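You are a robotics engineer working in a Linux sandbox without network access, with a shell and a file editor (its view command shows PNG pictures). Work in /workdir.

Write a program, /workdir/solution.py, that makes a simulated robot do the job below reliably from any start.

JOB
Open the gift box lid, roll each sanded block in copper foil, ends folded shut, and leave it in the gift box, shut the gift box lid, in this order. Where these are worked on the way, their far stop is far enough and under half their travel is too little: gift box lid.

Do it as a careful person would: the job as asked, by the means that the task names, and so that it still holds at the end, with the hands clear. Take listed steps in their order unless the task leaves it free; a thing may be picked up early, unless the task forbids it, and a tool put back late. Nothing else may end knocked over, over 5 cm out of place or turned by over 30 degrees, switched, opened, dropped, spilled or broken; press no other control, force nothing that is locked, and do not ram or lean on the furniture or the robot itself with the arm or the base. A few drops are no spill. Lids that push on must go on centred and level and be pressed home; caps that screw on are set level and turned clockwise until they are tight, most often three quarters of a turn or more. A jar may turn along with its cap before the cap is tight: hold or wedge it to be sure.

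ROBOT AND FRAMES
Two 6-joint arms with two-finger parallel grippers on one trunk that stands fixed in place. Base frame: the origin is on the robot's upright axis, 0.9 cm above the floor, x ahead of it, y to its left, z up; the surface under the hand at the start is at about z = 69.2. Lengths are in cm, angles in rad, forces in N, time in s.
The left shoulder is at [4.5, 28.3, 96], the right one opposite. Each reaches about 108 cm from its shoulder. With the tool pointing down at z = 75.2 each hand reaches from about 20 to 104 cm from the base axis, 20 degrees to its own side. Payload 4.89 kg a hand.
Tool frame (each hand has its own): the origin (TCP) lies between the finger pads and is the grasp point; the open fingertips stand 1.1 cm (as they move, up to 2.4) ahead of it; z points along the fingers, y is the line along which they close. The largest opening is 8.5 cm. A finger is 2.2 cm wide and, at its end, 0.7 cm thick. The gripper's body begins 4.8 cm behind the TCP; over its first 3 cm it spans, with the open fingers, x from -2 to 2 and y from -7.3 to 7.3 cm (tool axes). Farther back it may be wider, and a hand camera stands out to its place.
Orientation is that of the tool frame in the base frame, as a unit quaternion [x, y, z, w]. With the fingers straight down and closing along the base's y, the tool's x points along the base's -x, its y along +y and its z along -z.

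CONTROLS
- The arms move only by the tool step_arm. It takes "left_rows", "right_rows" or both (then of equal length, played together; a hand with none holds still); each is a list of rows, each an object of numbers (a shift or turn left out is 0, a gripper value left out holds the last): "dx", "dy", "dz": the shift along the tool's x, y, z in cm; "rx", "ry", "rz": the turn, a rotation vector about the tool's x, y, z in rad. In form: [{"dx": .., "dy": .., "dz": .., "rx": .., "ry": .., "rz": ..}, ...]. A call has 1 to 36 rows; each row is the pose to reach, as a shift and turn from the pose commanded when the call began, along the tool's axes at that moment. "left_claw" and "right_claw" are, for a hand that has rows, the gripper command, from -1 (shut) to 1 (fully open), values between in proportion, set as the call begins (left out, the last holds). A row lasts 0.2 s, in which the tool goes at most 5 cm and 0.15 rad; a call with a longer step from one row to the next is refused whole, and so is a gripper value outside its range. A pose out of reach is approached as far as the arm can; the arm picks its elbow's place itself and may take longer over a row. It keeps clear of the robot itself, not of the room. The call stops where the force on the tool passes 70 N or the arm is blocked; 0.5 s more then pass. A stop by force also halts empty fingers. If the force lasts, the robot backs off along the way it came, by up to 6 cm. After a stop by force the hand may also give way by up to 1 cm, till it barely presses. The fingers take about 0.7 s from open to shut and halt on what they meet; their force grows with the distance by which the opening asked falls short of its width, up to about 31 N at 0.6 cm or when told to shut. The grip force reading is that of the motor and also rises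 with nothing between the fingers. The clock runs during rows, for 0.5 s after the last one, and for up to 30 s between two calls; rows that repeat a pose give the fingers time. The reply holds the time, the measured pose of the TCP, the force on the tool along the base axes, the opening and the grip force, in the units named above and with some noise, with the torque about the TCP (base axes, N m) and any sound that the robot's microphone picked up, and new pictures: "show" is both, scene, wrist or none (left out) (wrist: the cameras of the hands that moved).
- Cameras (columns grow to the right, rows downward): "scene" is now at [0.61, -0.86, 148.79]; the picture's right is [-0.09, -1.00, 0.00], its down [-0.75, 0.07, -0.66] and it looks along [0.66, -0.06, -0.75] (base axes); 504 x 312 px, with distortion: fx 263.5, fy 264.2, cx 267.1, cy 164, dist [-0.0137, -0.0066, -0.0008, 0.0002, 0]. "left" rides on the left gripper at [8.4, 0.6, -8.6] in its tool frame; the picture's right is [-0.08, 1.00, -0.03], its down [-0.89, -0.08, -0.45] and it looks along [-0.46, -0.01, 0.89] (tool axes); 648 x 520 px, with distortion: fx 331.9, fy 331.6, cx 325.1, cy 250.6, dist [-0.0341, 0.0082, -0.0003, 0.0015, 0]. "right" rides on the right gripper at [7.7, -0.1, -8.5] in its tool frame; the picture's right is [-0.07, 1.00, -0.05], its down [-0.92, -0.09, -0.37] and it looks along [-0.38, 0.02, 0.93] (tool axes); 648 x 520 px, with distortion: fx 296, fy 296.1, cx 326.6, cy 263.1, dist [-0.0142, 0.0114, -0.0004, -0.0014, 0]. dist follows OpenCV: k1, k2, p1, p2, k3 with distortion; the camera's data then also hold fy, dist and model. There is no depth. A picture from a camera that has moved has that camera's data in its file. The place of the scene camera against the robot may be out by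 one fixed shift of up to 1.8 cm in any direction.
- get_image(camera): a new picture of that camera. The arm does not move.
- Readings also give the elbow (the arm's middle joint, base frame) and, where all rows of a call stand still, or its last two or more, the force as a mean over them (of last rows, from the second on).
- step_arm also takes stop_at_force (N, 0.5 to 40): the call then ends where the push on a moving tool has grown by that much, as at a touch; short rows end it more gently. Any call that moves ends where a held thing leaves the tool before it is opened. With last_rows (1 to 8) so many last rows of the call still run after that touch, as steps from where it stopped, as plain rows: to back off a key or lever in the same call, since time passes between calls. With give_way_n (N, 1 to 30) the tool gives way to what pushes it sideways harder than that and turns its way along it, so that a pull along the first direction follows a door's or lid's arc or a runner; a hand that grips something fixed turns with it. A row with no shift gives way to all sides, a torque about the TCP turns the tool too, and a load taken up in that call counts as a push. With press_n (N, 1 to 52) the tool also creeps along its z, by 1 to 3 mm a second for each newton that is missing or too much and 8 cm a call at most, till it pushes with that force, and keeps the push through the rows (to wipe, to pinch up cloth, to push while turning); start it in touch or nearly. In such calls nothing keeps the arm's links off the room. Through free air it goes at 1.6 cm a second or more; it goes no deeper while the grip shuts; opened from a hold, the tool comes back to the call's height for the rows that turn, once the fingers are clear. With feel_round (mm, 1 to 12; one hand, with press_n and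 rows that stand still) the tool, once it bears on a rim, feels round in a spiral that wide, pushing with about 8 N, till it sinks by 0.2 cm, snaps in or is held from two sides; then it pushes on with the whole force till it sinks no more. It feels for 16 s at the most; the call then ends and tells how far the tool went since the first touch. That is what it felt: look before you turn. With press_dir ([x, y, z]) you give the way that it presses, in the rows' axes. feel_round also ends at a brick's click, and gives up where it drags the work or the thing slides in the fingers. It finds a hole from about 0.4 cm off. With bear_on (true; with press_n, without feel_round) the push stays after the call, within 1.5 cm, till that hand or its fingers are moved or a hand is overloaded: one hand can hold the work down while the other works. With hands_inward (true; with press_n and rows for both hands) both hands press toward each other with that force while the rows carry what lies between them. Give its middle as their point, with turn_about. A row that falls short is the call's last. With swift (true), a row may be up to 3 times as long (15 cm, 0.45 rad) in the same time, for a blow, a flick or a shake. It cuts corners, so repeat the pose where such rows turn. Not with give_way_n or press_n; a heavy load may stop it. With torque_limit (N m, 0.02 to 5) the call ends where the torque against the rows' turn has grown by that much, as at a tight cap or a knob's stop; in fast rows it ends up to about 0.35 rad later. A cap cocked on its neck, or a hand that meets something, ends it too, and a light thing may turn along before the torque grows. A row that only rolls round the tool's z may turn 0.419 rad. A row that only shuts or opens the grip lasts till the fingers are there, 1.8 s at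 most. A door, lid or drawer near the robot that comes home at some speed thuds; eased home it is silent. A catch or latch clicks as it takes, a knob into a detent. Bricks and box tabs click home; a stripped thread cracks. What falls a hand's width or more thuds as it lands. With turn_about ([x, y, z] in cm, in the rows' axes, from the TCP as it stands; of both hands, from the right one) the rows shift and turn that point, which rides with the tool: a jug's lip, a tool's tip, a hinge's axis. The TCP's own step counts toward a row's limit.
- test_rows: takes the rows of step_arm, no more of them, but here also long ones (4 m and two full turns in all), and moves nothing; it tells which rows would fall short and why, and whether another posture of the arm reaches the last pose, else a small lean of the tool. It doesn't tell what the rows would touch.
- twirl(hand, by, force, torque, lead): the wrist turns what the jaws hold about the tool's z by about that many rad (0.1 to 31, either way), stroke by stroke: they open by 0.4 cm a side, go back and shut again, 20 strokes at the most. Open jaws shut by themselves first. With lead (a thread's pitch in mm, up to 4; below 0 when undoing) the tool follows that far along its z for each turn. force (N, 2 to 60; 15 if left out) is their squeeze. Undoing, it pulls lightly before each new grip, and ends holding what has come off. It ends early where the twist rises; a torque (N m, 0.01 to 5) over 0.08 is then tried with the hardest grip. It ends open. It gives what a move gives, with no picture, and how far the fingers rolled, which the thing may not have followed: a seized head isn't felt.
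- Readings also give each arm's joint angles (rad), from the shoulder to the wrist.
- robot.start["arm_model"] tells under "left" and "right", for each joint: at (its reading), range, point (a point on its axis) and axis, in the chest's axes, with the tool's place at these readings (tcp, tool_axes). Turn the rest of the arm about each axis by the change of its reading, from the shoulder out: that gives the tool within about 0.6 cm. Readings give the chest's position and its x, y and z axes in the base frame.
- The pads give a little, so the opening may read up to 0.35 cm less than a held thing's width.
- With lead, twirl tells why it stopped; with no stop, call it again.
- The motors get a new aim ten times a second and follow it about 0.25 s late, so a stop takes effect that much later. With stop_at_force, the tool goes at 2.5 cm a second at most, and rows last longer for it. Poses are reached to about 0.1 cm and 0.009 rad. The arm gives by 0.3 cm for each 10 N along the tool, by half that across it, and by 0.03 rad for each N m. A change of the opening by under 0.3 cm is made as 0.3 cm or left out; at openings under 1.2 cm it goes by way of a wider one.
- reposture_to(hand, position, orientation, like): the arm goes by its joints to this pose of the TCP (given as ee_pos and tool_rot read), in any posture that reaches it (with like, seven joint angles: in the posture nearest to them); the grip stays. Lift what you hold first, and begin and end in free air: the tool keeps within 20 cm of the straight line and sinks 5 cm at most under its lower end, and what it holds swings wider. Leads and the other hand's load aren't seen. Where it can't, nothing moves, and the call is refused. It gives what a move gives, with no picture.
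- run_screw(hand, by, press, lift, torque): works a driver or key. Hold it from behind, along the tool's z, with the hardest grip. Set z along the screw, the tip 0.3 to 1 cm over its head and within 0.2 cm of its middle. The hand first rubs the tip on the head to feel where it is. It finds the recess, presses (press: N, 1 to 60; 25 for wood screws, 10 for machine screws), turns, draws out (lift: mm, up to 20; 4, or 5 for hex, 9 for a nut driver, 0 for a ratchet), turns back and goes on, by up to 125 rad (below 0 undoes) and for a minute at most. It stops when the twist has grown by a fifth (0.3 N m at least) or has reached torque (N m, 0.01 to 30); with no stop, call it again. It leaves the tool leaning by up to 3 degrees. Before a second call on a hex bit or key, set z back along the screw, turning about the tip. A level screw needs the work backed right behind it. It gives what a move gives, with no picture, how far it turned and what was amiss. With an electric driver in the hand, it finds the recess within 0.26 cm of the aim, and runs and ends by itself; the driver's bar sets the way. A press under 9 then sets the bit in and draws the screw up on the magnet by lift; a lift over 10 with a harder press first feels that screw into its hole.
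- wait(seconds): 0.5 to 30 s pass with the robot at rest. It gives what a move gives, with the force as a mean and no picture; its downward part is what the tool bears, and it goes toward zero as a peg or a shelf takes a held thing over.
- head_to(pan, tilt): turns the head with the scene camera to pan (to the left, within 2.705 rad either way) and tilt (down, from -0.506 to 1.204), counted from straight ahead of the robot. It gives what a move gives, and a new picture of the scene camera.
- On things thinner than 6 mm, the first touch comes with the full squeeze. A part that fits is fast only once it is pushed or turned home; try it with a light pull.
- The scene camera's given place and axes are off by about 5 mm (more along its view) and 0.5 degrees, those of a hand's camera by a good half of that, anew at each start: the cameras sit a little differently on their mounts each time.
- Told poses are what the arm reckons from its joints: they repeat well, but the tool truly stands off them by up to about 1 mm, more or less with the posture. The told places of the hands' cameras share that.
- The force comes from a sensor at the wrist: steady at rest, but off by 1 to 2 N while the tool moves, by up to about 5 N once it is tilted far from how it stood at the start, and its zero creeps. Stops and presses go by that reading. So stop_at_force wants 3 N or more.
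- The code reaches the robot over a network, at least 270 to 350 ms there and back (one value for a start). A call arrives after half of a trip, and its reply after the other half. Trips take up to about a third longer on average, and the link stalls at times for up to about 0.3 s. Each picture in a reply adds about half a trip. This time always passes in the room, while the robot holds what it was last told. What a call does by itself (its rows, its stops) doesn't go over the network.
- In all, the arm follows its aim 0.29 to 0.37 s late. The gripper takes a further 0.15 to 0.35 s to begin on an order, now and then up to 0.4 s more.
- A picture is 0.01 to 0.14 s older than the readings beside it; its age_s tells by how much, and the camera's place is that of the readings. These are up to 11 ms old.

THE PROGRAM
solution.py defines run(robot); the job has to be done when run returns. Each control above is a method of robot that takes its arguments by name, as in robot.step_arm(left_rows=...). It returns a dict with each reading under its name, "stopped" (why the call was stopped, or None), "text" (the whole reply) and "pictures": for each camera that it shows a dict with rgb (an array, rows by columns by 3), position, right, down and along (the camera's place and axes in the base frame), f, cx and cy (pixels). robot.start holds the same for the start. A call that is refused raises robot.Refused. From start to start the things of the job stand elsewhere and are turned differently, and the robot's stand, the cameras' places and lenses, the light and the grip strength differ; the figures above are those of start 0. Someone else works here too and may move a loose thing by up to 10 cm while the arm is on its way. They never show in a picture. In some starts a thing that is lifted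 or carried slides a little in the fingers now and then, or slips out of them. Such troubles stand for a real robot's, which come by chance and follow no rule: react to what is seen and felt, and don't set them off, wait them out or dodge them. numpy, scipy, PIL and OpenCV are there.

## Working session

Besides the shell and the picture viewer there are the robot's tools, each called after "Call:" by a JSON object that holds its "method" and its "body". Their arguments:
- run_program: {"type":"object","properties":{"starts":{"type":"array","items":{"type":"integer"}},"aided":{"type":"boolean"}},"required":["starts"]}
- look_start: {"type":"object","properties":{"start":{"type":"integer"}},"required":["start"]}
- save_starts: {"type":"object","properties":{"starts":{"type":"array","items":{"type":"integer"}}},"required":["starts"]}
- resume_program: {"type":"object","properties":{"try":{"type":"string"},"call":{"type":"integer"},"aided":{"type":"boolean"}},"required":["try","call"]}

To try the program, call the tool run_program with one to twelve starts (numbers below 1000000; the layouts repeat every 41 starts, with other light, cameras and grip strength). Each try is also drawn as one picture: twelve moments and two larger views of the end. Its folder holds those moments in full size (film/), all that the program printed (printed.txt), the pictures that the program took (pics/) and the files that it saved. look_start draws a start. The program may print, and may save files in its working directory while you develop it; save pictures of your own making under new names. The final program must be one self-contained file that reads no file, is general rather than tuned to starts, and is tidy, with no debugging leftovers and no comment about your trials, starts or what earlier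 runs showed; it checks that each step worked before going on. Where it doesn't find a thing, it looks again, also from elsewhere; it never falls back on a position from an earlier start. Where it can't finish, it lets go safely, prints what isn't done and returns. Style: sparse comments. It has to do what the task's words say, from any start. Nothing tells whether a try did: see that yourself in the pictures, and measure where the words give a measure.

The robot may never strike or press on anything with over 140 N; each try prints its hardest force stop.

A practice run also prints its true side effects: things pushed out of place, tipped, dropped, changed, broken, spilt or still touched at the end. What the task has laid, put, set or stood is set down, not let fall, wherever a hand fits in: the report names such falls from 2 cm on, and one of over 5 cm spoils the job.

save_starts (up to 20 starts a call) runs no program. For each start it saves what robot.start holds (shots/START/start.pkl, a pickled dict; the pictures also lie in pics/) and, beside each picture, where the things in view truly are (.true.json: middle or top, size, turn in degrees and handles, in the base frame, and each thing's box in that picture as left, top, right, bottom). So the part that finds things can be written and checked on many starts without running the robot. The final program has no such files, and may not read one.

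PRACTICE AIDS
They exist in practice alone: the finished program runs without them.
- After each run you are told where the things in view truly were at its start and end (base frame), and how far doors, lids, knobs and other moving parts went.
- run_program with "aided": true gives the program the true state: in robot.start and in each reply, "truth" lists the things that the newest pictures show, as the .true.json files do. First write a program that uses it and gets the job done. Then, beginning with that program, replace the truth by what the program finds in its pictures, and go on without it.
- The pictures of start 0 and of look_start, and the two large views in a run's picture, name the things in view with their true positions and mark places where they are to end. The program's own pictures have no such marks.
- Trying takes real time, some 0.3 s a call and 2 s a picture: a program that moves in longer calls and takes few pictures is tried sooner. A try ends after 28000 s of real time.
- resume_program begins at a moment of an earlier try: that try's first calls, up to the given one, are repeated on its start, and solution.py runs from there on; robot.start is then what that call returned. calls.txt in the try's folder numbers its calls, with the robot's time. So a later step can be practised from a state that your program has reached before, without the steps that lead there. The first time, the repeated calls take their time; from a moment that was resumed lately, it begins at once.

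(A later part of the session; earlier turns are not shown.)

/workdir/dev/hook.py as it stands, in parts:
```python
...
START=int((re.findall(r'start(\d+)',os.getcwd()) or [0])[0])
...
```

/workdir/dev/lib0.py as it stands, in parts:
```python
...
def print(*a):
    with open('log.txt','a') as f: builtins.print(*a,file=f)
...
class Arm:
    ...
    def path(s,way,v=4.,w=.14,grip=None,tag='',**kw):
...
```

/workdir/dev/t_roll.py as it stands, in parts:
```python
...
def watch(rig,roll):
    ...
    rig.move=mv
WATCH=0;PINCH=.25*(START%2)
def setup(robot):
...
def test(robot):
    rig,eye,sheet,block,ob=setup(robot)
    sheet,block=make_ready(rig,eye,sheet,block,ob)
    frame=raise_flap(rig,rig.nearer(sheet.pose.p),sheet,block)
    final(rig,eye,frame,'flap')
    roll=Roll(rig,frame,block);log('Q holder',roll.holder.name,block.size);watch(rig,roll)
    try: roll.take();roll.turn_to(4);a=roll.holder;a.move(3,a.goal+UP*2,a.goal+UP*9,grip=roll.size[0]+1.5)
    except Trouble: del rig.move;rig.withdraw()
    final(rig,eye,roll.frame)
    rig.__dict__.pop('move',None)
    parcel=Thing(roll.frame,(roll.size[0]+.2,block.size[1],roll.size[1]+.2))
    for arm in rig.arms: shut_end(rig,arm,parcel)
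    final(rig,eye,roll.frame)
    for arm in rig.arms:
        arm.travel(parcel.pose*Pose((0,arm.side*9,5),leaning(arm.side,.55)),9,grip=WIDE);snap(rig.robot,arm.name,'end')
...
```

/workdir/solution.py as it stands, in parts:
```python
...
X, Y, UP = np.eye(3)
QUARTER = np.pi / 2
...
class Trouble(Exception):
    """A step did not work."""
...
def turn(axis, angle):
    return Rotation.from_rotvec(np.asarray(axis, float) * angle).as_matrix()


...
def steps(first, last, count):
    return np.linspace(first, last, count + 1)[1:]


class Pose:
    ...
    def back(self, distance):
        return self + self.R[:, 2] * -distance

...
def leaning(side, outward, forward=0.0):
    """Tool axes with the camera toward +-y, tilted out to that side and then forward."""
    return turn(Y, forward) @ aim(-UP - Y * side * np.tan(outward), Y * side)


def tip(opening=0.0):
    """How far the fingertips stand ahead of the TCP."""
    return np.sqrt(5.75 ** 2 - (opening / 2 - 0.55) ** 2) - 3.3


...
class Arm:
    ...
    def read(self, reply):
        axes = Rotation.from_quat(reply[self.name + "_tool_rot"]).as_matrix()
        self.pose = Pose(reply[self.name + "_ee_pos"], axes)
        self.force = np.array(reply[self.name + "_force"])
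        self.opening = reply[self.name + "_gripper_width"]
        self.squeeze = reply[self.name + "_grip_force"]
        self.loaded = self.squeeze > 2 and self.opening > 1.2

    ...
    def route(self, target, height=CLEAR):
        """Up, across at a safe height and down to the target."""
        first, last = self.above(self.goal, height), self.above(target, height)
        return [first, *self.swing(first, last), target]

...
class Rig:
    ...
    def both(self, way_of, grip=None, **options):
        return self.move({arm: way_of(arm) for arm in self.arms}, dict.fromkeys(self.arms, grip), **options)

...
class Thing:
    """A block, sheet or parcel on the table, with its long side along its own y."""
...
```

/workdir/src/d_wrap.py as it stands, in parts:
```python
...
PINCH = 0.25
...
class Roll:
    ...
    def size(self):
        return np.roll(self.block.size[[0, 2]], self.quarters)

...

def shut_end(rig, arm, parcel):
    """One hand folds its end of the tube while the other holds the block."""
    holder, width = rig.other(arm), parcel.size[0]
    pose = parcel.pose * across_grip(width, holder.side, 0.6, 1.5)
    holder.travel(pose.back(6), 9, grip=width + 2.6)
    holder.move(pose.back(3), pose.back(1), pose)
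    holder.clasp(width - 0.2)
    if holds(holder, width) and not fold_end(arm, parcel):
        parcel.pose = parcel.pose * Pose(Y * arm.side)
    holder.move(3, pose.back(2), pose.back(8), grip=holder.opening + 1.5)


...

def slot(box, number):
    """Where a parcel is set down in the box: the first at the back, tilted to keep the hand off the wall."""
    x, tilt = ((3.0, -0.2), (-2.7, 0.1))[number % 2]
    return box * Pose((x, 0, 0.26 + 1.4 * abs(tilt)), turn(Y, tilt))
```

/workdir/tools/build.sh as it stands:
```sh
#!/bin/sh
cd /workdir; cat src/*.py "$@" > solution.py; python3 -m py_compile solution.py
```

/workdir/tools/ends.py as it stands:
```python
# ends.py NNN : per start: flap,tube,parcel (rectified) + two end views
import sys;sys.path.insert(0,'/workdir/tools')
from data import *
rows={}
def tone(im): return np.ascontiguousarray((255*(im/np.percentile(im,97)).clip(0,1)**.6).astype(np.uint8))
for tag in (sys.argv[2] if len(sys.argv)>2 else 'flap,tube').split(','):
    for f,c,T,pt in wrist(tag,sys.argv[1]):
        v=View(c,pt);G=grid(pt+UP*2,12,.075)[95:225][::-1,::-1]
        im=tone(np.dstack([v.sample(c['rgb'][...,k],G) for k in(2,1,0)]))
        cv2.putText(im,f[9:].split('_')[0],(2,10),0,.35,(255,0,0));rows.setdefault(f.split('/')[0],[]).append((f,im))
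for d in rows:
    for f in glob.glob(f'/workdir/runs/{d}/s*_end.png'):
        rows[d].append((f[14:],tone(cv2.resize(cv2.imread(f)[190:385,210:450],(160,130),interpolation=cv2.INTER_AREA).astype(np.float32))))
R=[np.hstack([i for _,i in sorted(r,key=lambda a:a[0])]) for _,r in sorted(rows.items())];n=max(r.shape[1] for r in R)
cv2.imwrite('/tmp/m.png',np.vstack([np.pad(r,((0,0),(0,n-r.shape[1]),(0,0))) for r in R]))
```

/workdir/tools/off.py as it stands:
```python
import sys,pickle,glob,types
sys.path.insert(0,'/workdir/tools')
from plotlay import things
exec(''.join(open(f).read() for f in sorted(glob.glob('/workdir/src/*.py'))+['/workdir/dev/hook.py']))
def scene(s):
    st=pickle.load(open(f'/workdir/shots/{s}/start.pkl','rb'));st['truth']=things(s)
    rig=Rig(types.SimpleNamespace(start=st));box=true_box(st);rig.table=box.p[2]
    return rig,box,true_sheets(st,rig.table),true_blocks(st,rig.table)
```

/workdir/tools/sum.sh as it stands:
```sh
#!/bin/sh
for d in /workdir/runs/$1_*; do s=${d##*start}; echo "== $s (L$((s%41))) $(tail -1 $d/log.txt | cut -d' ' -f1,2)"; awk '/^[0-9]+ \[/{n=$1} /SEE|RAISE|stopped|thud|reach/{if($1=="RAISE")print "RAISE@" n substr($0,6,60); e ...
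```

View /tmp/m.png

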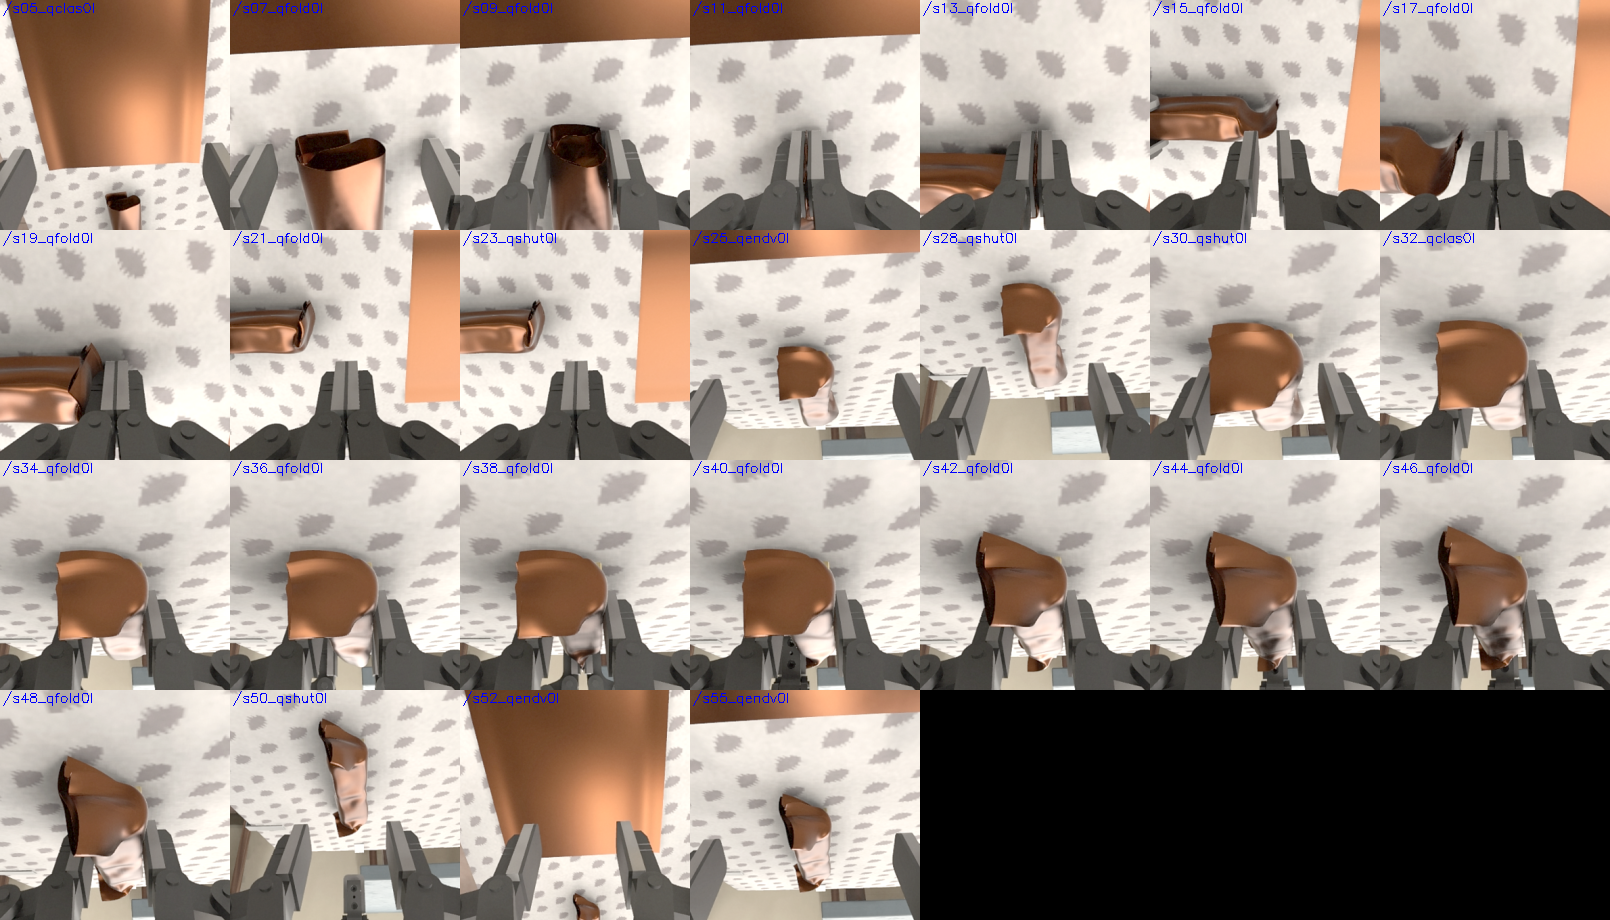

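```bash
cd /workdir; cp -r src /tmp/src_062; python3 - <<'E'
s=open('src/d_wrap.py').read()
a=s.index('def shut_end(');b=s.index('def slot(')
s=s[:a]+'''def end_fingers(arm, parcel, out, z, angle=0.0, aside=0.0):
    R = turn(X, -0.2 * arm.side * np.sin(angle)) @ turn(UP, arm.side * angle) @ leaning(arm.side, 0)
    return parcel.pose * Pose((-aside, arm.side * (parcel.size[1] / 2 + out), z), R).back(tip())


def fold_ends(rig, parcel):
    """Pinches the tube's ends into fins, folds these aside and presses them to the block."""
    def move(*points, **options):
        rig.both(lambda arm: [end_fingers(arm, parcel, *point) for point in points], **options)

    rig.both(lambda arm: arm.route(end_fingers(arm, parcel, 6, 7), 9), grip=7.5)
    # The fingers grow longer as they shut.
    move(*((2.2, z) for z in (4, 2, 0.3, -0.85)))
    move((2.2, 0.1), speed=0.25, grip=parcel.size[0] - 0.6)
    if any(arm.loaded for arm in rig.arms):
        parcel.pose = parcel.pose * Pose(Y * 1.2 * (rig.left.loaded - rig.right.loaded))
        raise Trouble("the block reaches into the fold")
    move(grip=PINCH)
    move(*((1.1 + 1.1 * np.cos(a) + (0.1 + PINCH / 3) * a, 0.2, a, 1.2 * np.sin(a)) for a in steps(0, 1.6, 12)))
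    rig.both(lambda arm: [end_fingers(arm, parcel, 1.8, 0.3, 1.6, 1.2), 3, end_fingers(arm, parcel, 1.8, 5.5, 1.6, 1.2)],
             speed=1.5, grip=1.1)
    angle, half, grip = PRESS
    move(*((3.6 + half, z, angle, -0.8) for z in (5.5, 3, 0.3)), grip=grip)
    move((1.2 + half, 0.3, angle, 0.2), (0.2 + half, 0.3, angle, 0.2), speed=0.5, stop_at_force=7)
    move(*((out + half, z, angle, 0.2) for out, z in ((1, 0.3), (1.8, 0.3), (2.5, 1), (3, 7), (8, 9))))


'''+s[b:]
open('src/d_wrap.py','w').write(s)
s=open('dev/t_roll.py').read()
s=s.replace("    for arm in rig.arms: shut_end(rig,arm,parcel)\n","""    global WATCH;WATCH=9;watch(rig,roll);fold_ends(rig,parcel);del rig.move\n""").replace("WATCH=0;PINCH=.25*(START%2)","WATCH=0;V={9:0,3:0,1:0,10:1,15:1,14:1,12:2,2:2,18:2,5:3,1033:3,1036:3}[START];PINCH=(.25,.45)[V%2];PRESS=[(QUARTER,.9,0),(0,1.1,.9)][V//2]")
open('dev/t_roll.py','w').write(s)
E
tools/build.sh dev/hook.py dev/t_roll.py; python3 - <<'E'
import sys;sys.path.insert(0,'/workdir')
import os;os.chdir('/tmp')
src=open('/workdir/solution.py').read().split('# ================= dev hooks')[0];exec(src)
class A: side=1
p=end_fingers(A,Thing(Pose(),(2.8,12,2)),1.2,.2,1.6,1.2);print(p.p,p.R.round(2))
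E
```

```text
[-1.2         7.68129942  2.57536492] [[-1.   -0.03  0.  ]
 [-0.03  0.98 -0.2 ]
 [ 0.01 -0.2  -0.98]]
```

Call:
{"method": "run_program", "body": {"starts": [9,3,1,10,15,14,12,2,18,5,1033,1036], "aided": true}}

```text
start 9: the program ran to its end; ended at 241 s after 106 calls; force stops 0; side effects: none; picture: runs/064_start9/film.png
truly, at the start (base frame, cm): gift box lid middle [75.5, 20.4, 75.9], turned to -0.0 degrees (shut 0.0, open 175.0); gift box top [75.6, 20.4, 70.8], turned -68.0 degrees; copper foil sheet middle [54.2, 21.9, 70.6], its own corners [[44.2, 29.7, 70.8], [47.6, 11.0, 70.8], [64.3, 14.1, 70.8], [60.9, 32.8, 70.8]], 100% lying open; copper foil sheet middle [58.4, -0.7, 70.6], its own corners [[48.3, 7.1, 70.8], [51.7, -11.6, 70.8], [68.4, -8.6, 70.8], [65.0, 10.1, 70.8]], 100% lying open; sanded block middle [53.8, 35.5, 71.5], turned -3.0 degrees; sanded block middle [77.7, -3.5, 71.5], turned 34.0 degrees; gift box middle [75.4, 20.3, 72.9], turned -68.0 degrees
truly, at the end (base frame, cm): gift box lid middle [75.5, 20.4, 75.9], turned to -0.0 degrees (shut 0.0, open 175.0); gift box top [75.6, 20.4, 70.8], turned -68.0 degrees; copper foil sheet middle [54.2, 21.9, 70.6], its own corners [[44.2, 29.7, 70.8], [47.6, 11.0, 70.8], [64.3, 14.1, 70.8], [60.9, 32.8, 70.8]], 100% lying open; copper foil sheet middle [57.0, -0.6, 72.4], its own corners [[55.4, 6.4, 73.9], [58.0, -7.3, 73.1], [56.0, -6.4, 73.3], [54.5, 5.0, 71.8]], 22% lying open; sanded block middle [53.8, 35.5, 71.5], turned -3.0 degrees; sanded block middle [57.5, -0.8, 71.7], turned -86.0 degrees; gift box middle [75.4, 20.3, 72.9], turned -68.0 degrees
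truly, parts that move: gift box lid turns from 0 (shut) to 175 (open) degrees: -0 at the start, -0 to -0 on the way, -0 at the end

start 3: the program ran to its end; ended at 217 s after 109 calls; force stops 0; side effects: none; picture: runs/064_start3/film.png
truly, at the start (base frame, cm): gift box lid middle [86.8, -10.1, 75.1], turned to -0.0 degrees (shut 0.0, open 175.0); gift box top [86.7, -10.1, 70.0], turned 62.0 degrees; copper foil sheet middle [61.1, 5.3, 69.8], its own corners [[52.3, 14.5, 70.0], [52.9, -4.5, 70.0], [69.9, -3.9, 70.0], [69.3, 15.1, 70.0]], 100% lying open; copper foil sheet middle [61.8, -17.7, 69.8], its own corners [[53.1, -8.4, 70.0], [53.6, -27.4, 70.0], [70.6, -26.9, 70.0], [70.0, -7.9, 70.0]], 100% lying open; sanded block middle [73.7, 14.5, 70.6], turned -109.0 degrees; sanded block middle [74.0, -25.8, 70.6], turned -91.0 degrees
truly, at the end (base frame, cm): gift box lid middle [86.8, -10.1, 75.1], turned to -0.0 degrees (shut 0.0, open 175.0); gift box top [86.7, -10.1, 70.0], turned 62.0 degrees; copper foil sheet middle [59.0, 5.5, 71.1], its own corners [[57.6, 11.3, 72.6], [58.9, -1.0, 72.5], [58.1, -1.0, 70.6], [55.5, 10.5, 70.3]], 17% lying open; copper foil sheet middle [61.8, -17.7, 69.8], its own corners [[53.1, -8.4, 70.0], [53.6, -27.4, 70.0], [70.6, -26.9, 70.0], [70.0, -7.9, 70.0]], 100% lying open; sanded block middle [74.0, -25.8, 70.6], turned -91.0 degrees; gift box middle [86.9, -10.2, 72.1], turned 62.0 degrees
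truly, parts that move: gift box lid turns from 0 (shut) to 175 (open) degrees: -0 at the start, -0 to -0 on the way, -0 at the end

start 1: the program ran to its end; ended at 230 s after 109 calls; force stops 0; side effects: none; picture: runs/064_start1/film.png
truly, at the start (base frame, cm): gift box lid middle [79.0, 1.0, 75.8], turned to -0.0 degrees (shut 0.0, open 175.0); gift box top [78.9, 1.1, 70.7], turned 47.0 degrees; copper foil sheet middle [55.3, 16.1, 70.5], its own corners [[47.8, 26.4, 70.7], [46.0, 7.4, 70.7], [62.8, 5.8, 70.7], [64.7, 24.7, 70.7]], 100% lying open; copper foil sheet middle [53.1, -6.8, 70.5], its own corners [[45.6, 3.5, 70.7], [43.8, -15.4, 70.7], [60.6, -17.1, 70.7], [62.5, 1.8, 70.7]], 100% lying open; sanded block middle [68.3, 28.1, 71.3], turned -20.0 degrees; sanded block middle [79.8, -19.8, 71.3], turned -154.0 degrees
truly, at the end (base frame, cm): gift box lid middle [79.0, 1.0, 75.8], turned to -0.0 degrees (shut 0.0, open 175.0); gift box top [78.9, 1.1, 70.7], turned 47.0 degrees; copper foil sheet middle [55.3, 16.1, 70.5], its own corners [[47.8, 26.4, 70.7], [46.0, 7.5, 70.7], [62.9, 5.8, 70.7], [64.7, 24.7, 70.7]], 100% lying open; copper foil sheet middle [51.3, -6.7, 72.8], its own corners [[51.4, -0.3, 74.2], [51.5, -12.8, 72.5], [49.4, -13.2, 70.7], [51.0, -1.5, 73.7]], 19% lying open; sanded block middle [68.3, 28.1, 71.3], turned -20.0 degrees; sanded block middle [51.6, -6.7, 71.5], turned 88.0 degrees; gift box middle [79.0, 1.0, 72.8], turned 47.0 degrees
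truly, parts that move: gift box lid turns from 0 (shut) to 175 (open) degrees: -0 at the start, -0 to -0 on the way, -0 at the end

start 10: the program ran to its end; ended at 265 s after 120 calls; force stops 0; side effects: none; picture: runs/064_start10/film.png
truly, at the start (base frame, cm): gift box lid middle [72.3, 15.7, 75.1], turned to -0.0 degrees (shut 0.0, open 175.0); gift box top [72.4, 15.7, 70.0], turned -115.0 degrees; copper foil sheet middle [47.3, 26.9, 69.8], its own corners [[36.7, 34.0, 70.0], [41.5, 15.6, 70.0], [57.9, 19.8, 70.0], [53.2, 38.2, 70.0]], 100% lying open; copper foil sheet middle [53.1, 4.6, 69.8], its own corners [[42.5, 11.7, 70.0], [47.2, -6.7, 70.0], [63.7, -2.5, 70.0], [59.0, 15.9, 70.0]], 100% lying open; sanded block middle [73.1, 31.2, 70.6], turned 11.0 degrees; sanded block middle [69.7, -6.7, 70.6], turned 39.0 degrees; gift box middle [72.2, 15.8, 72.1], turned -115.0 degrees
truly, at the end (base frame, cm): gift box lid middle [74.2, 17.5, 75.1], turned to -0.0 degrees (shut 0.0, open 175.0); gift box top [74.2, 17.4, 70.0], turned -118.0 degrees; copper foil sheet middle [47.3, 26.9, 69.8], its own corners [[36.7, 34.0, 70.0], [41.5, 15.6, 70.0], [57.9, 19.8, 70.0], [53.2, 38.2, 70.0]], 100% lying open; copper foil sheet middle [54.4, 4.8, 71.3], its own corners [[56.8, 11.6, 72.7], [53.4, -1.9, 72.3], [51.0, -2.4, 70.1], [56.0, 13.0, 70.2]], 21% lying open; sanded block middle [73.1, 31.2, 70.6], turned 11.0 degrees; gift box middle [74.1, 17.5, 72.1], turned -118.0 degrees
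truly, parts that move: gift box lid turns from 0 (shut) to 175 (open) degrees: -0 at the start, -0 to -0 on the way, -0 at the end

start 15: the program ran to its end; ended at 229 s after 105 calls; force stops 0; side effects: none; picture: runs/064_start15/film.png
truly, at the start (base frame, cm): gift box lid middle [75.9, -12.0, 74.6], turned to -0.0 degrees (shut 0.0, open 175.0); gift box top [76.0, -12.0, 69.6], turned -73.0 degrees; copper foil sheet middle [53.0, 7.3, 69.3], its own corners [[45.6, 17.7, 69.6], [43.5, -1.2, 69.6], [60.3, -3.1, 69.6], [62.5, 15.8, 69.6]], 100% lying open; copper foil sheet middle [50.4, -15.5, 69.3], its own corners [[43.1, -5.1, 69.6], [41.0, -24.0, 69.6], [57.8, -25.9, 69.6], [59.9, -7.1, 69.6]], 100% lying open; sanded block middle [77.0, 10.3, 70.1], turned 163.0 degrees; sanded block middle [68.1, -26.6, 70.1], turned 140.0 degrees; gift box middle [75.8, -12.0, 71.6], turned -73.0 degrees
truly, at the end (base frame, cm): gift box lid middle [75.9, -12.0, 74.6], turned to -0.0 degrees (shut 0.0, open 175.0); gift box top [76.0, -12.0, 69.6], turned -73.0 degrees; copper foil sheet middle [50.5, 7.6, 70.6], its own corners [[50.2, 13.2, 71.3], [49.7, 1.5, 72.5], [48.4, 1.5, 69.6], [48.8, 12.3, 69.5]], 16% lying open; copper foil sheet middle [50.4, -15.5, 69.3], its own corners [[43.1, -5.1, 69.6], [41.0, -24.0, 69.6], [57.8, -25.9, 69.6], [59.9, -7.1, 69.6]], 100% lying open; sanded block middle [68.1, -26.6, 70.1], turned 140.0 degrees; gift box middle [75.8, -12.0, 71.6], turned -73.0 degrees
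truly, parts that move: gift box lid turns from 0 (shut) to 175 (open) degrees: -0 at the start, -0 to -0 on the way, -0 at the end

start 14: the program ran to its end; ended at 229 s after 105 calls; force stops 0; side effects: none; picture: runs/064_start14/film.png
truly, at the start (base frame, cm): gift box lid middle [75.3, -16.2, 75.5], turned to -0.0 degrees (shut 0.0, open 175.0); gift box top [75.4, -16.2, 70.4], turned -113.0 degrees; copper foil sheet middle [57.5, 5.1, 70.2], its own corners [[50.9, 16.0, 70.4], [47.5, -2.7, 70.4], [64.1, -5.8, 70.4], [67.6, 12.9, 70.4]], 100% lying open; copper foil sheet middle [53.4, -17.5, 70.2], its own corners [[46.8, -6.6, 70.4], [43.3, -25.3, 70.4], [60.0, -28.4, 70.4], [63.5, -9.8, 70.4]], 100% lying open; sanded block middle [80.6, 13.7, 71.0], turned 64.0 degrees; sanded block middle [69.1, -33.7, 71.0], turned 71.0 degrees; gift box middle [75.2, -16.2, 72.4], turned -113.0 degrees
truly, at the end (base frame, cm): gift box lid middle [75.3, -16.2, 75.5], turned to -0.0 degrees (shut 0.0, open 175.0); copper foil sheet middle [56.2, 5.4, 71.4], its own corners [[58.1, 11.2, 71.1], [55.8, -1.1, 72.2], [52.7, -1.2, 70.4], [56.4, 12.7, 70.1]], 22% lying open; copper foil sheet middle [53.4, -17.5, 70.2], its own corners [[46.8, -6.6, 70.4], [43.3, -25.3, 70.4], [60.0, -28.4, 70.4], [63.5, -9.8, 70.4]], 100% lying open; sanded block middle [69.1, -33.7, 71.0], turned 71.0 degrees; gift box middle [75.2, -16.2, 72.4], turned -113.0 degrees
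truly, parts that move: gift box lid turns from 0 (shut) to 175 (open) degrees: -0 at the start, -0 to -0 on the way, -0 at the end

start 12: the program ran to its end; ended at 118 s after 53 calls; force stops 1, the hardest at 118 N; side effects: roll box lid is still touched; picture: runs/064_start12/film.png
truly, at the start (base frame, cm): gift box lid middle [72.8, 9.7, 75.7], turned to -0.0 degrees (shut 0.0, open 175.0); gift box top [72.9, 9.6, 70.7], turned -96.0 degrees; copper foil sheet middle [51.3, 19.0, 70.4], its own corners [[41.6, 27.2, 70.7], [44.2, 8.4, 70.7], [61.0, 10.7, 70.7], [58.4, 29.5, 70.7]], 100% lying open; copper foil sheet middle [54.4, -3.8, 70.4], its own corners [[44.8, 4.5, 70.7], [47.3, -14.4, 70.7], [64.1, -12.1, 70.7], [61.6, 6.7, 70.7]], 100% lying open; sanded block middle [58.2, 38.9, 71.3], turned -159.0 degrees; sanded block middle [76.4, -12.3, 71.3], turned -163.0 degrees
truly, at the end (base frame, cm): gift box lid middle [73.1, 9.6, 75.7], turned to -0.0 degrees (shut 0.0, open 175.0); gift box top [73.2, 9.6, 70.7], turned -95.0 degrees; copper foil sheet middle [51.3, 19.0, 70.4], its own corners [[41.6, 27.2, 70.7], [44.2, 8.4, 70.7], [61.0, 10.7, 70.7], [58.4, 29.5, 70.7]], 100% lying open; copper foil sheet middle [57.5, -3.1, 70.4], its own corners [[47.6, 4.8, 70.7], [50.8, -13.9, 70.8], [67.5, -11.1, 70.7], [64.3, 7.7, 70.8]], 100% lying open; sanded block middle [58.2, 38.9, 71.3], turned -159.0 degrees; sanded block middle [54.6, -3.6, 71.3], turned 100.0 degrees; gift box middle [73.0, 9.6, 72.7], turned -95.0 degrees
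truly, parts that move: gift box lid turns from 0 (shut) to 175 (open) degrees: -0 at the start, -0 to -0 on the way, -0 at the end

start 2: the program ran to its end; ended at 237 s after 105 calls; force stops 0; side effects: none; picture: runs/064_start2/film.png
truly, at the start (base frame, cm): gift box lid middle [70.9, 21.3, 75.9], turned to -0.0 degrees (shut 0.0, open 175.0); gift box top [71.0, 21.3, 70.8], turned -85.0 degrees; copper foil sheet middle [51.2, 23.8, 70.6], its own corners [[41.0, 31.4, 70.8], [44.9, 12.8, 70.8], [61.5, 16.2, 70.8], [57.6, 34.8, 70.8]], 100% lying open; copper foil sheet middle [55.9, 1.3, 70.6], its own corners [[45.7, 8.9, 70.8], [49.5, -9.7, 70.8], [66.2, -6.3, 70.8], [62.3, 12.3, 70.8]], 100% lying open; sanded block middle [65.4, 43.2, 71.4], turned -91.0 degrees; sanded block middle [72.4, -8.8, 71.4], turned -176.0 degrees
truly, at the end (base frame, cm): gift box lid middle [70.9, 21.3, 75.9], turned to -0.0 degrees (shut 0.0, open 175.0); gift box top [71.0, 21.3, 70.8], turned -85.0 degrees; copper foil sheet middle [51.2, 23.8, 70.6], its own corners [[41.0, 31.4, 70.8], [44.9, 12.8, 70.8], [61.5, 16.2, 70.8], [57.6, 34.8, 70.8]], 100% lying open; copper foil sheet middle [53.8, 0.9, 71.9], its own corners [[51.4, 6.5, 72.2], [55.1, -5.1, 73.9], [53.6, -6.3, 70.6], [49.5, 5.7, 70.7]], 17% lying open; sanded block middle [65.4, 43.2, 71.4], turned -91.0 degrees; gift box middle [70.8, 21.3, 72.9], turned -85.0 degrees
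truly, parts that move: gift box lid turns from 0 (shut) to 175 (open) degrees: -0 at the start, -0 to -0 on the way, -0 at the end

start 18: the program ran to its end; ended at 86 s after 42 calls; force stops 1, the hardest at 99 N; side effects: roll box lid is still touched; picture: runs/064_start18/film.png
truly, at the start (base frame, cm): gift box lid middle [80.7, -0.4, 76.5], turned to -0.0 degrees (shut 0.0, open 175.0); gift box top [80.8, -0.4, 71.5], turned -99.0 degrees; copper foil sheet middle [66.5, 15.4, 71.2], its own corners [[59.8, 26.3, 71.5], [56.5, 7.6, 71.5], [73.2, 4.6, 71.5], [76.5, 23.3, 71.5]], 100% lying open; copper foil sheet middle [62.5, -7.2, 71.2], its own corners [[55.8, 3.6, 71.5], [52.5, -15.1, 71.5], [69.2, -18.1, 71.5], [72.5, 0.6, 71.5]], 100% lying open; sanded block middle [83.6, 17.0, 72.1], turned 152.0 degrees; sanded block middle [73.1, -23.4, 72.1], turned 57.0 degrees; gift box middle [80.6, -0.3, 73.5], turned -99.0 degrees
truly, at the end (base frame, cm): gift box lid middle [80.9, -0.5, 76.5], turned to -0.0 degrees (shut 0.0, open 175.0); gift box top [81.0, -0.6, 71.5], turned -99.0 degrees; copper foil sheet middle [66.5, 15.4, 71.2], its own corners [[59.8, 26.3, 71.5], [56.5, 7.6, 71.5], [73.2, 4.6, 71.5], [76.5, 23.3, 71.5]], 100% lying open; copper foil sheet middle [63.1, -7.3, 71.2], its own corners [[56.3, 3.5, 71.5], [53.1, -15.2, 71.6], [69.8, -18.1, 71.5], [73.0, 0.6, 71.5]], 100% lying open; sanded block middle [83.6, 17.0, 72.1], turned 152.0 degrees; sanded block middle [60.2, -6.9, 72.1], turned -100.0 degrees; gift box middle [80.8, -0.5, 73.5], turned -99.0 degrees
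truly, parts that move: gift box lid turns from 0 (shut) to 175 (open) degrees: -0 at the start, -0 to -0 on the way, -0 at the end

start 5: the program ran to its end; ended at 243 s after 106 calls; force stops 0; side effects: none; picture: runs/064_start5/film.png
truly, at the start (base frame, cm): gift box lid middle [91.1, 21.0, 76.1], turned to -0.0 degrees (shut 0.0, open 175.0); gift box top [91.1, 20.9, 71.0], turned -176.0 degrees; copper foil sheet middle [64.3, 30.6, 70.8], its own corners [[54.5, 38.7, 71.0], [57.4, 19.9, 71.0], [74.1, 22.5, 71.0], [71.2, 41.3, 71.0]], 100% lying open; copper foil sheet middle [67.8, 7.9, 70.8], its own corners [[58.0, 16.0, 71.0], [60.9, -2.8, 71.0], [77.7, -0.2, 71.0], [74.8, 18.5, 71.0]], 100% lying open; sanded block middle [90.8, 49.2, 71.6], turned -150.0 degrees; sanded block middle [83.1, -4.8, 71.6], turned 87.0 degrees
truly, at the end (base frame, cm): gift box lid middle [91.1, 21.0, 76.1], turned to -0.0 degrees (shut 0.0, open 175.0); gift box top [91.1, 20.9, 71.0], turned -176.0 degrees; copper foil sheet middle [64.3, 30.6, 70.8], its own corners [[54.5, 38.7, 71.0], [57.4, 19.9, 71.0], [74.1, 22.5, 71.0], [71.2, 41.3, 71.0]], 100% lying open; copper foil sheet middle [60.8, 6.9, 72.2], its own corners [[59.9, 13.6, 72.7], [61.3, 0.4, 73.4], [60.7, 0.3, 70.9], [58.1, 13.1, 71.0]], 21% lying open; sanded block middle [90.8, 49.2, 71.6], turned -150.0 degrees; gift box middle [91.1, 21.1, 73.1], turned -176.0 degrees
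truly, parts that move: gift box lid turns from 0 (shut) to 175 (open) degrees: -0 at the start, -0 to -0 on the way, -0 at the end

start 1033: the program ran to its end; ended at 228 s after 108 calls; force stops 0; side effects: none; picture: runs/064_start1033/film.png
truly, at the start (base frame, cm): gift box lid middle [82.4, 12.2, 75.7], turned to -0.0 degrees (shut 0.0, open 175.0); gift box top [82.3, 12.2, 70.6], turned 123.0 degrees; copper foil sheet middle [54.7, 21.9, 70.4], its own corners [[45.8, 30.9, 70.6], [46.7, 12.0, 70.6], [63.7, 12.8, 70.6], [62.8, 31.7, 70.6]], 100% lying open; copper foil sheet middle [55.9, -1.1, 70.4], its own corners [[47.0, 8.0, 70.6], [47.9, -11.0, 70.6], [64.8, -10.2, 70.6], [63.9, 8.8, 70.6]], 100% lying open; sanded block middle [70.7, 32.0, 71.2], turned 98.0 degrees; sanded block middle [81.5, -13.3, 71.2], turned 70.0 degrees; gift box middle [82.5, 12.3, 72.7], turned 123.0 degrees
truly, at the end (base frame, cm): gift box lid middle [82.4, 12.2, 75.7], turned to -0.0 degrees (shut 0.0, open 175.0); gift box top [82.3, 12.2, 70.6], turned 123.0 degrees; copper foil sheet middle [54.7, 21.9, 70.4], its own corners [[45.8, 30.9, 70.6], [46.7, 12.0, 70.6], [63.7, 12.8, 70.6], [62.8, 31.8, 70.6]], 100% lying open; copper foil sheet middle [54.7, -1.7, 71.7], its own corners [[52.0, 4.4, 72.8], [56.8, -8.7, 72.0], [52.5, -6.8, 70.5], [51.7, 5.7, 70.6]], 19% lying open; sanded block middle [70.7, 32.0, 71.2], turned 98.0 degrees; gift box middle [82.5, 12.3, 72.7], turned 123.0 degrees
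truly, parts that move: gift box lid turns from 0 (shut) to 175 (open) degrees: -0 at the start, -0 to -0 on the way, -0 at the end

start 1036: the program ran to its end; ended at 253 s after 114 calls; force stops 0; side effects: none; picture: runs/064_start1036/film.png
truly, at the start (base frame, cm): gift box lid middle [79.8, 18.4, 75.2], turned to -0.0 degrees (shut 0.0, open 175.0); gift box top [79.7, 18.3, 70.2], turned 144.0 degrees; copper foil sheet middle [56.4, -3.1, 69.9], its own corners [[43.8, -4.5, 70.2], [59.2, -15.6, 70.2], [69.1, -1.8, 70.2], [53.7, 9.3, 70.2]], 100% lying open; copper foil sheet middle [75.1, -16.5, 69.9], its own corners [[62.5, -17.9, 70.2], [77.9, -29.0, 70.2], [87.8, -15.2, 70.2], [72.4, -4.1, 70.2]], 100% lying open; sanded block middle [48.7, 15.9, 70.8], turned 68.0 degrees; sanded block middle [99.6, -5.1, 70.8], turned -28.0 degrees; gift box middle [79.9, 18.5, 72.2], turned 144.0 degrees
truly, at the end (base frame, cm): gift box lid middle [79.8, 18.4, 75.2], turned to -0.0 degrees (shut 0.0, open 175.0); gift box top [79.7, 18.3, 70.2], turned 144.0 degrees; copper foil sheet middle [54.6, -3.8, 71.2], its own corners [[52.3, 1.8, 73.1], [54.8, -9.4, 73.5], [54.3, -10.1, 70.2], [51.1, 2.8, 69.9]], 17% lying open; copper foil sheet middle [75.1, -16.5, 69.9], its own corners [[62.5, -17.9, 70.2], [77.9, -29.0, 70.2], [87.8, -15.2, 70.2], [72.4, -4.1, 70.2]], 100% lying open; sanded block middle [99.6, -5.1, 70.8], turned -28.0 degrees; gift box middle [79.9, 18.5, 72.2], turned 144.0 degrees
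truly, parts that move: gift box lid turns from 0 (shut) to 175 (open) degrees: -0 at the start, -0 to -0 on the way, -0 at the end
```

```bash
cd /workdir; python3 tools/ends.py 064 tube; python3 - <<'E'
import cv2,numpy as np
i=cv2.imread('/tmp/m.png');h=i.shape[0]//2;cv2.imwrite('/tmp/m.png',np.hstack([i[:h],i[h:]]))
E
for s in 9 3 1 10 15 14 12 2 18 5 1033 1036; do echo $s $(grep -E "RAISE|ENDtube" runs/064_start$s/log.txt | tail -1 | sed 's/.* b\[/[/'); done
```

```text
9 [1.8 0.3 1.2] yaw-0.11 t8 c[-0.7 7.5 2.2] [-0.7 -6.5 1.4] [-2.5 -5.2 1.6] [-1.9 6.3 0.1]
3 [1.3 -0.1 1.3] yaw0.05 t10 c[-1.9 6.2 1.6] [-1. -6.2 1.5] [-1.8 -6.1 -0.4] [-4. 5.4 -0.7]
1 [0.8 0. 1.1] yaw0.07 t1 c[-0.8 6.3 2.7] [0.5 -6.1 1. ] [-1.5 -6.7 -0.8] [-1.1 5.1 2.2]
10 [3.2 0.5 1.3] yaw-0.39 t3 c[3.2 6.3 1.8] [-2.4 -6.5 1.4] [-4.8 -6.6 -0.8] [2.6 7.8 -0.7]
15 [0.8 0. 1.2] yaw-0.03 t3 c[-1.4 5.7 0.8] [-0.6 -6. 2. ] [-1.9 -6.2 -0.9] [-2.7 4.6 -1. ]
14 [1.4 0. 1.2] yaw0.03 t2 c[0.2 6.2 -0.2] [0.2 -6.3 0.9] [-2.9 -6.9 -0.9] [-1.8 7.4 -1.2]
12 RAISE CRASH Traceback (most recent call last):
2 [1.1 0.1 1.3] yaw0.01 t5 c[-1.9 6.1 0.4] [-0.6 -6. 2.1] [-2.3 -6.9 -1.2] [-4. 5.7 -1.1]
18 RAISE CRASH Traceback (most recent call last):
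5 [1.4 0.1 1.2] yaw-0.06 t1 c[-0.4 6.5 0.8] [-1. -6.7 1.5] [-1.6 -6.7 -1. ] [-2.3 6.3 -0.9]
1033 [1.9 -0.3 1.3] yaw0.21 t1 c[-3. 6. 1.2] [1.2 -7.3 0.4] [-3. -5.2 -1.1] [-3.3 7.4 -1. ]
1036 [1. 0. 1.2] yaw-0.03 t7 c[-1.3 5.8 2. ] [-1.9 -5.7 2.4] [-2.6 -6.2 -0.9] [-2.2 7. -1.2]
```

View /tmp/m.png

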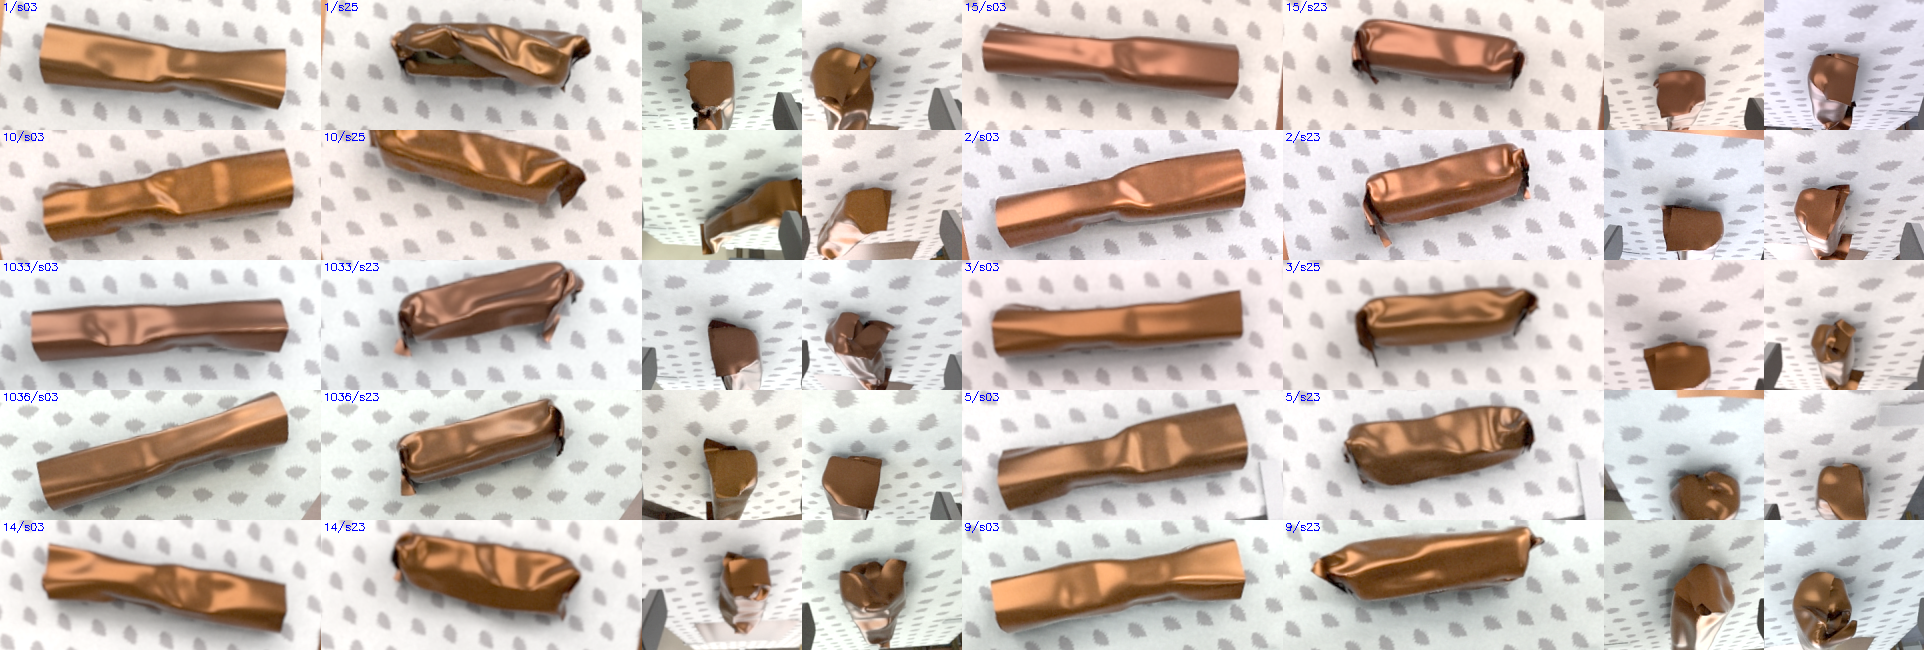

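```bash
cd /workdir && for s in 12 18; do grep -B1 "hardest" runs/064_start$s/log.txt | head -2| cut -c1-170; done; for s in 10 15 9; do echo == $s; grep -E "^Q fold" runs/064_start$s/log.txt | sed 's/Q fold4//' | cut -c1-150 | tail -8; done; cat tools/dry.py
```

```text
52 [113] raise_flap R5 p[48 -4.75 71.47] f[-1 -1 0] w8.51 g0
53 [118] raise_flap L15 p[63.68 -0.18 75.48] f[0 0 1] w0.59 g2 stops so far: 1, the hardest at 118 N stopped in row 15 (left hand): the force on the tool passed its limit
41 [83] raise_flap R5 p[53.55 -5.71 72.3 ] f[0 0 -1] w8.48 g0
42 [86] raise_flap L11 p[69.92 -6.65 76.1 ] f[-2 -0 1] w0.0 g0 stops so far: 1, the hardest at 99 N stopped in row 11 (left hand): the force on the tool passed its limit 
== 10
 w7.52 7.52 b[0.1 -0.1 1.2] yaw0.01 t4 c[1.2 8.2 1.1] [1.1 -8.3 1.5] [-2. -9.7 -1. ] [-1.1 9. -1.1]
 w2.36 2.39 b[-0.1 -0.2 1.4] yaw0.03 t1 c[1.2 8. 1.5] [1. -7.7 1.8] [-0.8 -9.7 -1.2] [-1. 8.5 -1.3]
 w0.4 0.36 b[-0. -0. 1.4] yaw0.01 t3 c[0.6 7. 1.8] [0.1 -6.9 1.4] [0.1 -9.1 -1.2] [0. 8. -1.1]
 w0.4 0.36 b[2.9 -1. 1.3] yaw-0.32 t1 c[2.8 6.5 1.8] [-2. -6.7 1.5] [-4.3 -7. -1. ] [2.2 7.8 -0.8]
 w1.12 1.04 b[3. -0.8 1.3] yaw-0.32 t3 c[2.7 6.5 1.8] [-2. -6.6 1.4] [-4.2 -7.5 -0.9] [2. 8. -0.7]
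 w0.0 0.0 b[3. -0.8 1.3] yaw-0.32 t3 c[2.7 6.5 1.8] [-2. -6.6 1.4] [-4.2 -7.5 -0.9] [2. 8. -0.7]
 w0.0 0.0 b[3.2 0.5 1.3] yaw-0.39 t3 c[3.2 6.3 1.8] [-2.4 -6.4 1.4] [-4.7 -6.4 -0.9] [2.7 7.8 -0.7]
 w0.0 0.0 b[3.2 0.5 1.3] yaw-0.39 t3 c[3.2 6.3 1.8] [-2.4 -6.5 1.4] [-4.8 -6.6 -0.8] [2.6 7.8 -0.7]
== 15
 w7.53 7.57 b[0.3 -0. 1. ] yaw0.02 t6 c[0.8 8.5 1. ] [0.1 -8.9 1.3] [0.8 -9.2 -0.9] [0.7 9.7 -1. ]
 w1.95 1.95 b[-0. -0.2 1.4] yaw0.01 t1 c[0.9 8.4 0.9] [0.5 -8.4 1.8] [0.7 -8.4 -1.3] [0.9 9.8 -1.4]
 w0.43 0.39 b[0.1 -0.1 1.4] yaw-0.01 t1 c[-0.1 8.1 0.8] [-0.2 -7.2 1.8] [0. -8.1 -1.3] [-0.1 9.3 -1.4]
 w0.43 0.39 b[0.7 -0.1 1.3] yaw0.01 t5 c[-1.2 7.6 0.8] [-0.3 -7.2 1.9] [-1.7 -7. -1. ] [-2.9 7.2 -1. ]
 w1.05 1.09 b[0.9 -0.1 1.3] yaw0.01 t4 c[-1.1 7.7 0.7] [-0.5 -7.3 1.9] [-1.6 -7.5 -1.1] [-2.7 7.9 -1.2]
 w0.0 0.0 b[0.9 -0.1 1.3] yaw0.01 t4 c[-1.1 7.7 0.7] [-0.5 -7.3 1.9] [-1.6 -7.5 -1.1] [-2.7 7.9 -1.2]
 w0.0 0.0 b[0.8 0. 1.2] yaw-0.01 t3 c[-1.4 5.7 0.8] [-0.6 -5.9 2. ] [-1.9 -5.9 -0.9] [-2.5 4.3 -0.8]
 w0.0 0.0 b[0.8 0. 1.2] yaw-0.03 t3 c[-1.4 5.7 0.8] [-0.6 -6. 2. ] [-1.9 -6.2 -0.9] [-2.7 4.6 -1. ]
== 9
 w7.48 7.56 b[0.1 0.1 1.4] yaw-0.01 t3 c[-1. 9.3 1.2] [0.3 -8.1 0.3] [-1.3 -9.6 -1.3] [-1. 9.2 -1.3]
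 w2.19 2.24 b[0.2 -0.2 1.6] yaw0.01 t5 c[0. 9.4 1.2] [0.9 -7.5 1.3] [0.2 -8.9 -1.5] [-0. 9.2 -1.5]
 w0.19 0.16 b[0.1 0.3 1.6] yaw0.01 t1 c[-0.1 8.5 1.9] [0.5 -7.2 1.3] [-0. -8.4 -1.5] [-0. 8.6 -1.5]
 w0.19 0.16 b[0.9 0. 1.6] yaw0.01 t12 c[-1.6 8.4 2. ] [0.5 -7. 1. ] [-1.5 -7.6 -1.3] [-2.2 7.7 -1.3]
 w1.08 1.08 b[1.5 -0.3 1.3] yaw-0.08 t8 c[-0.8 8.5 1.9] [-0.3 -6.7 1.3] [-2.5 -7.8 0. ] [-2. 8. -0.8]
 w0.0 0.0 b[1.5 -0.3 1.3] yaw-0.08 t8 c[-0.8 8.5 1.9] [-0.3 -6.7 1.3] [-2.5 -7.8 0. ] [-2. 8. -0.8]
 w0.0 0.0 b[1.8 0.3 1.3] yaw-0.11 t8 c[-0.7 7.2 2.1] [-0.8 -6.3 1.3] [-2.5 -5. 2.4] [-1.9 5.8 0.2]
 w0.0 0.0 b[1.8 0.3 1.2] yaw-0.11 t8 c[-0.7 7.5 2.2] [-0.7 -6.5 1.4] [-2.5 -5.2 1.6] [-1.9 6.3 0.1]
# kinematic dry run of the whole job on saved layouts
import sys;sys.path.insert(0,'/workdir/tools')
import off,collections
from off import *
def dry(s):
    rig0,box0,sheets,blocks=scene(s);W=types.SimpleNamespace(box=box0,state=SHUT,n=0,folded=False);low=collections.defaultdict(lambda:99);T=collections.Counter();info=[]
    F=level((sheets[0].pose.p+sheets[1].pose.p)/2,sheets[0].pose.yaw)
    def step(self,parts,grips,options):
        f=sys._getframe(1)
        while f.f_code.co_name in('step','move','both','touch','press','ease_off','<lambda>','travel','squeeze','let_go'): f=f.f_back
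        T[f.f_code.co_name]+=len(next(iter(parts.values())))*.2+1.1
        for arm,part in parts.items():
            low[f.f_code.co_name]=min(low[f.f_code.co_name],arm.room(*part));arm.goal=part[-1];arm.pose=arm.goal+Y*arm.side*.6
            if grips.get(arm) is not None: arm.grip=grips[arm];arm.opening=grips[arm] or (.2 if f.f_code.co_name=='fold_end' else 2.7)
    Rig.step=step;off.holds=lambda a,w:True
    def touch(self,d,depth,force=3): self.move(self.goal+d*depth*.45,speed=.12);return True
    Arm.touch=touch
    class V:
        exposure=0
        def __init__(s,pic,point,shift=0):s.point=point;s.camera=Pose(point+UP*27)
        def table_top(s):return F.to_base([(-14,-36,0),(67,-36,0),(67,38,0),(-14,38,0)])[:,:2]
        def bluish_places(s,t):return [W.box.p]
        def sheets(s):return list(sheets)
        def blocks(s):return list(blocks)
        def parcels(s):return []
        def boxes(s):return [Box(W.box,W.state,s)]
        def covered(s,t):return W.n*.15 if isinstance(t,Box) else float(t.size[2]>0)
    off.View=V;Eye.picture=lambda s,c:T.update({"pic":.6})
    def patch(name,after):
        f=ORIG.setdefault(name,getattr(off,name))
        def g(*a): r=f(*a);after(*a);return r
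        setattr(off,name,g)
    patch('carry_box',lambda r,b,p:(setattr(W,'box',p),info.append(f'carry{np.round(b.p[:2])}{b.yaw:.1f}>{np.round(p.p[:2])}{p.yaw:.1f}')));patch('open_lid',lambda *a:setattr(W,'state',OPEN));patch('lower_lid',lambda *a:setattr(W,'state',SHUT))
    def moved(r,t,g):
        if t in blocks:t.pose=g;W.b=t
        else:W.n+=1;blocks.remove(W.b)
    patch('transfer',moved)
    def slid(r,t,g):info.append(f'slide{np.linalg.norm(t.pose.p-g.p):.0f}');t.pose=g;W.b.pose=seat(t)
    patch('slide_sheet',slid)
    ft=ORIG.setdefault('ft',Eye.feel_table);Eye.feel_table=lambda e,sh:(ft(e,sh),setattr(e.rig,'table',rig0.table))
    off.log=print
    run(types.SimpleNamespace(start=rig0.robot.start))
    bad={k:round(float(v),1) for k,v in low.items() if v<0}
    if bad or len(sys.argv)>1: print(s,int(sum(T.values())),*info,bad)
    return T
ORIG={}
A=[dry(int(s)) for s in sys.argv[1:] or range(41)]
print({k:int(v/len(A)) for k,v in sum(A,collections.Counter()).items()})
```

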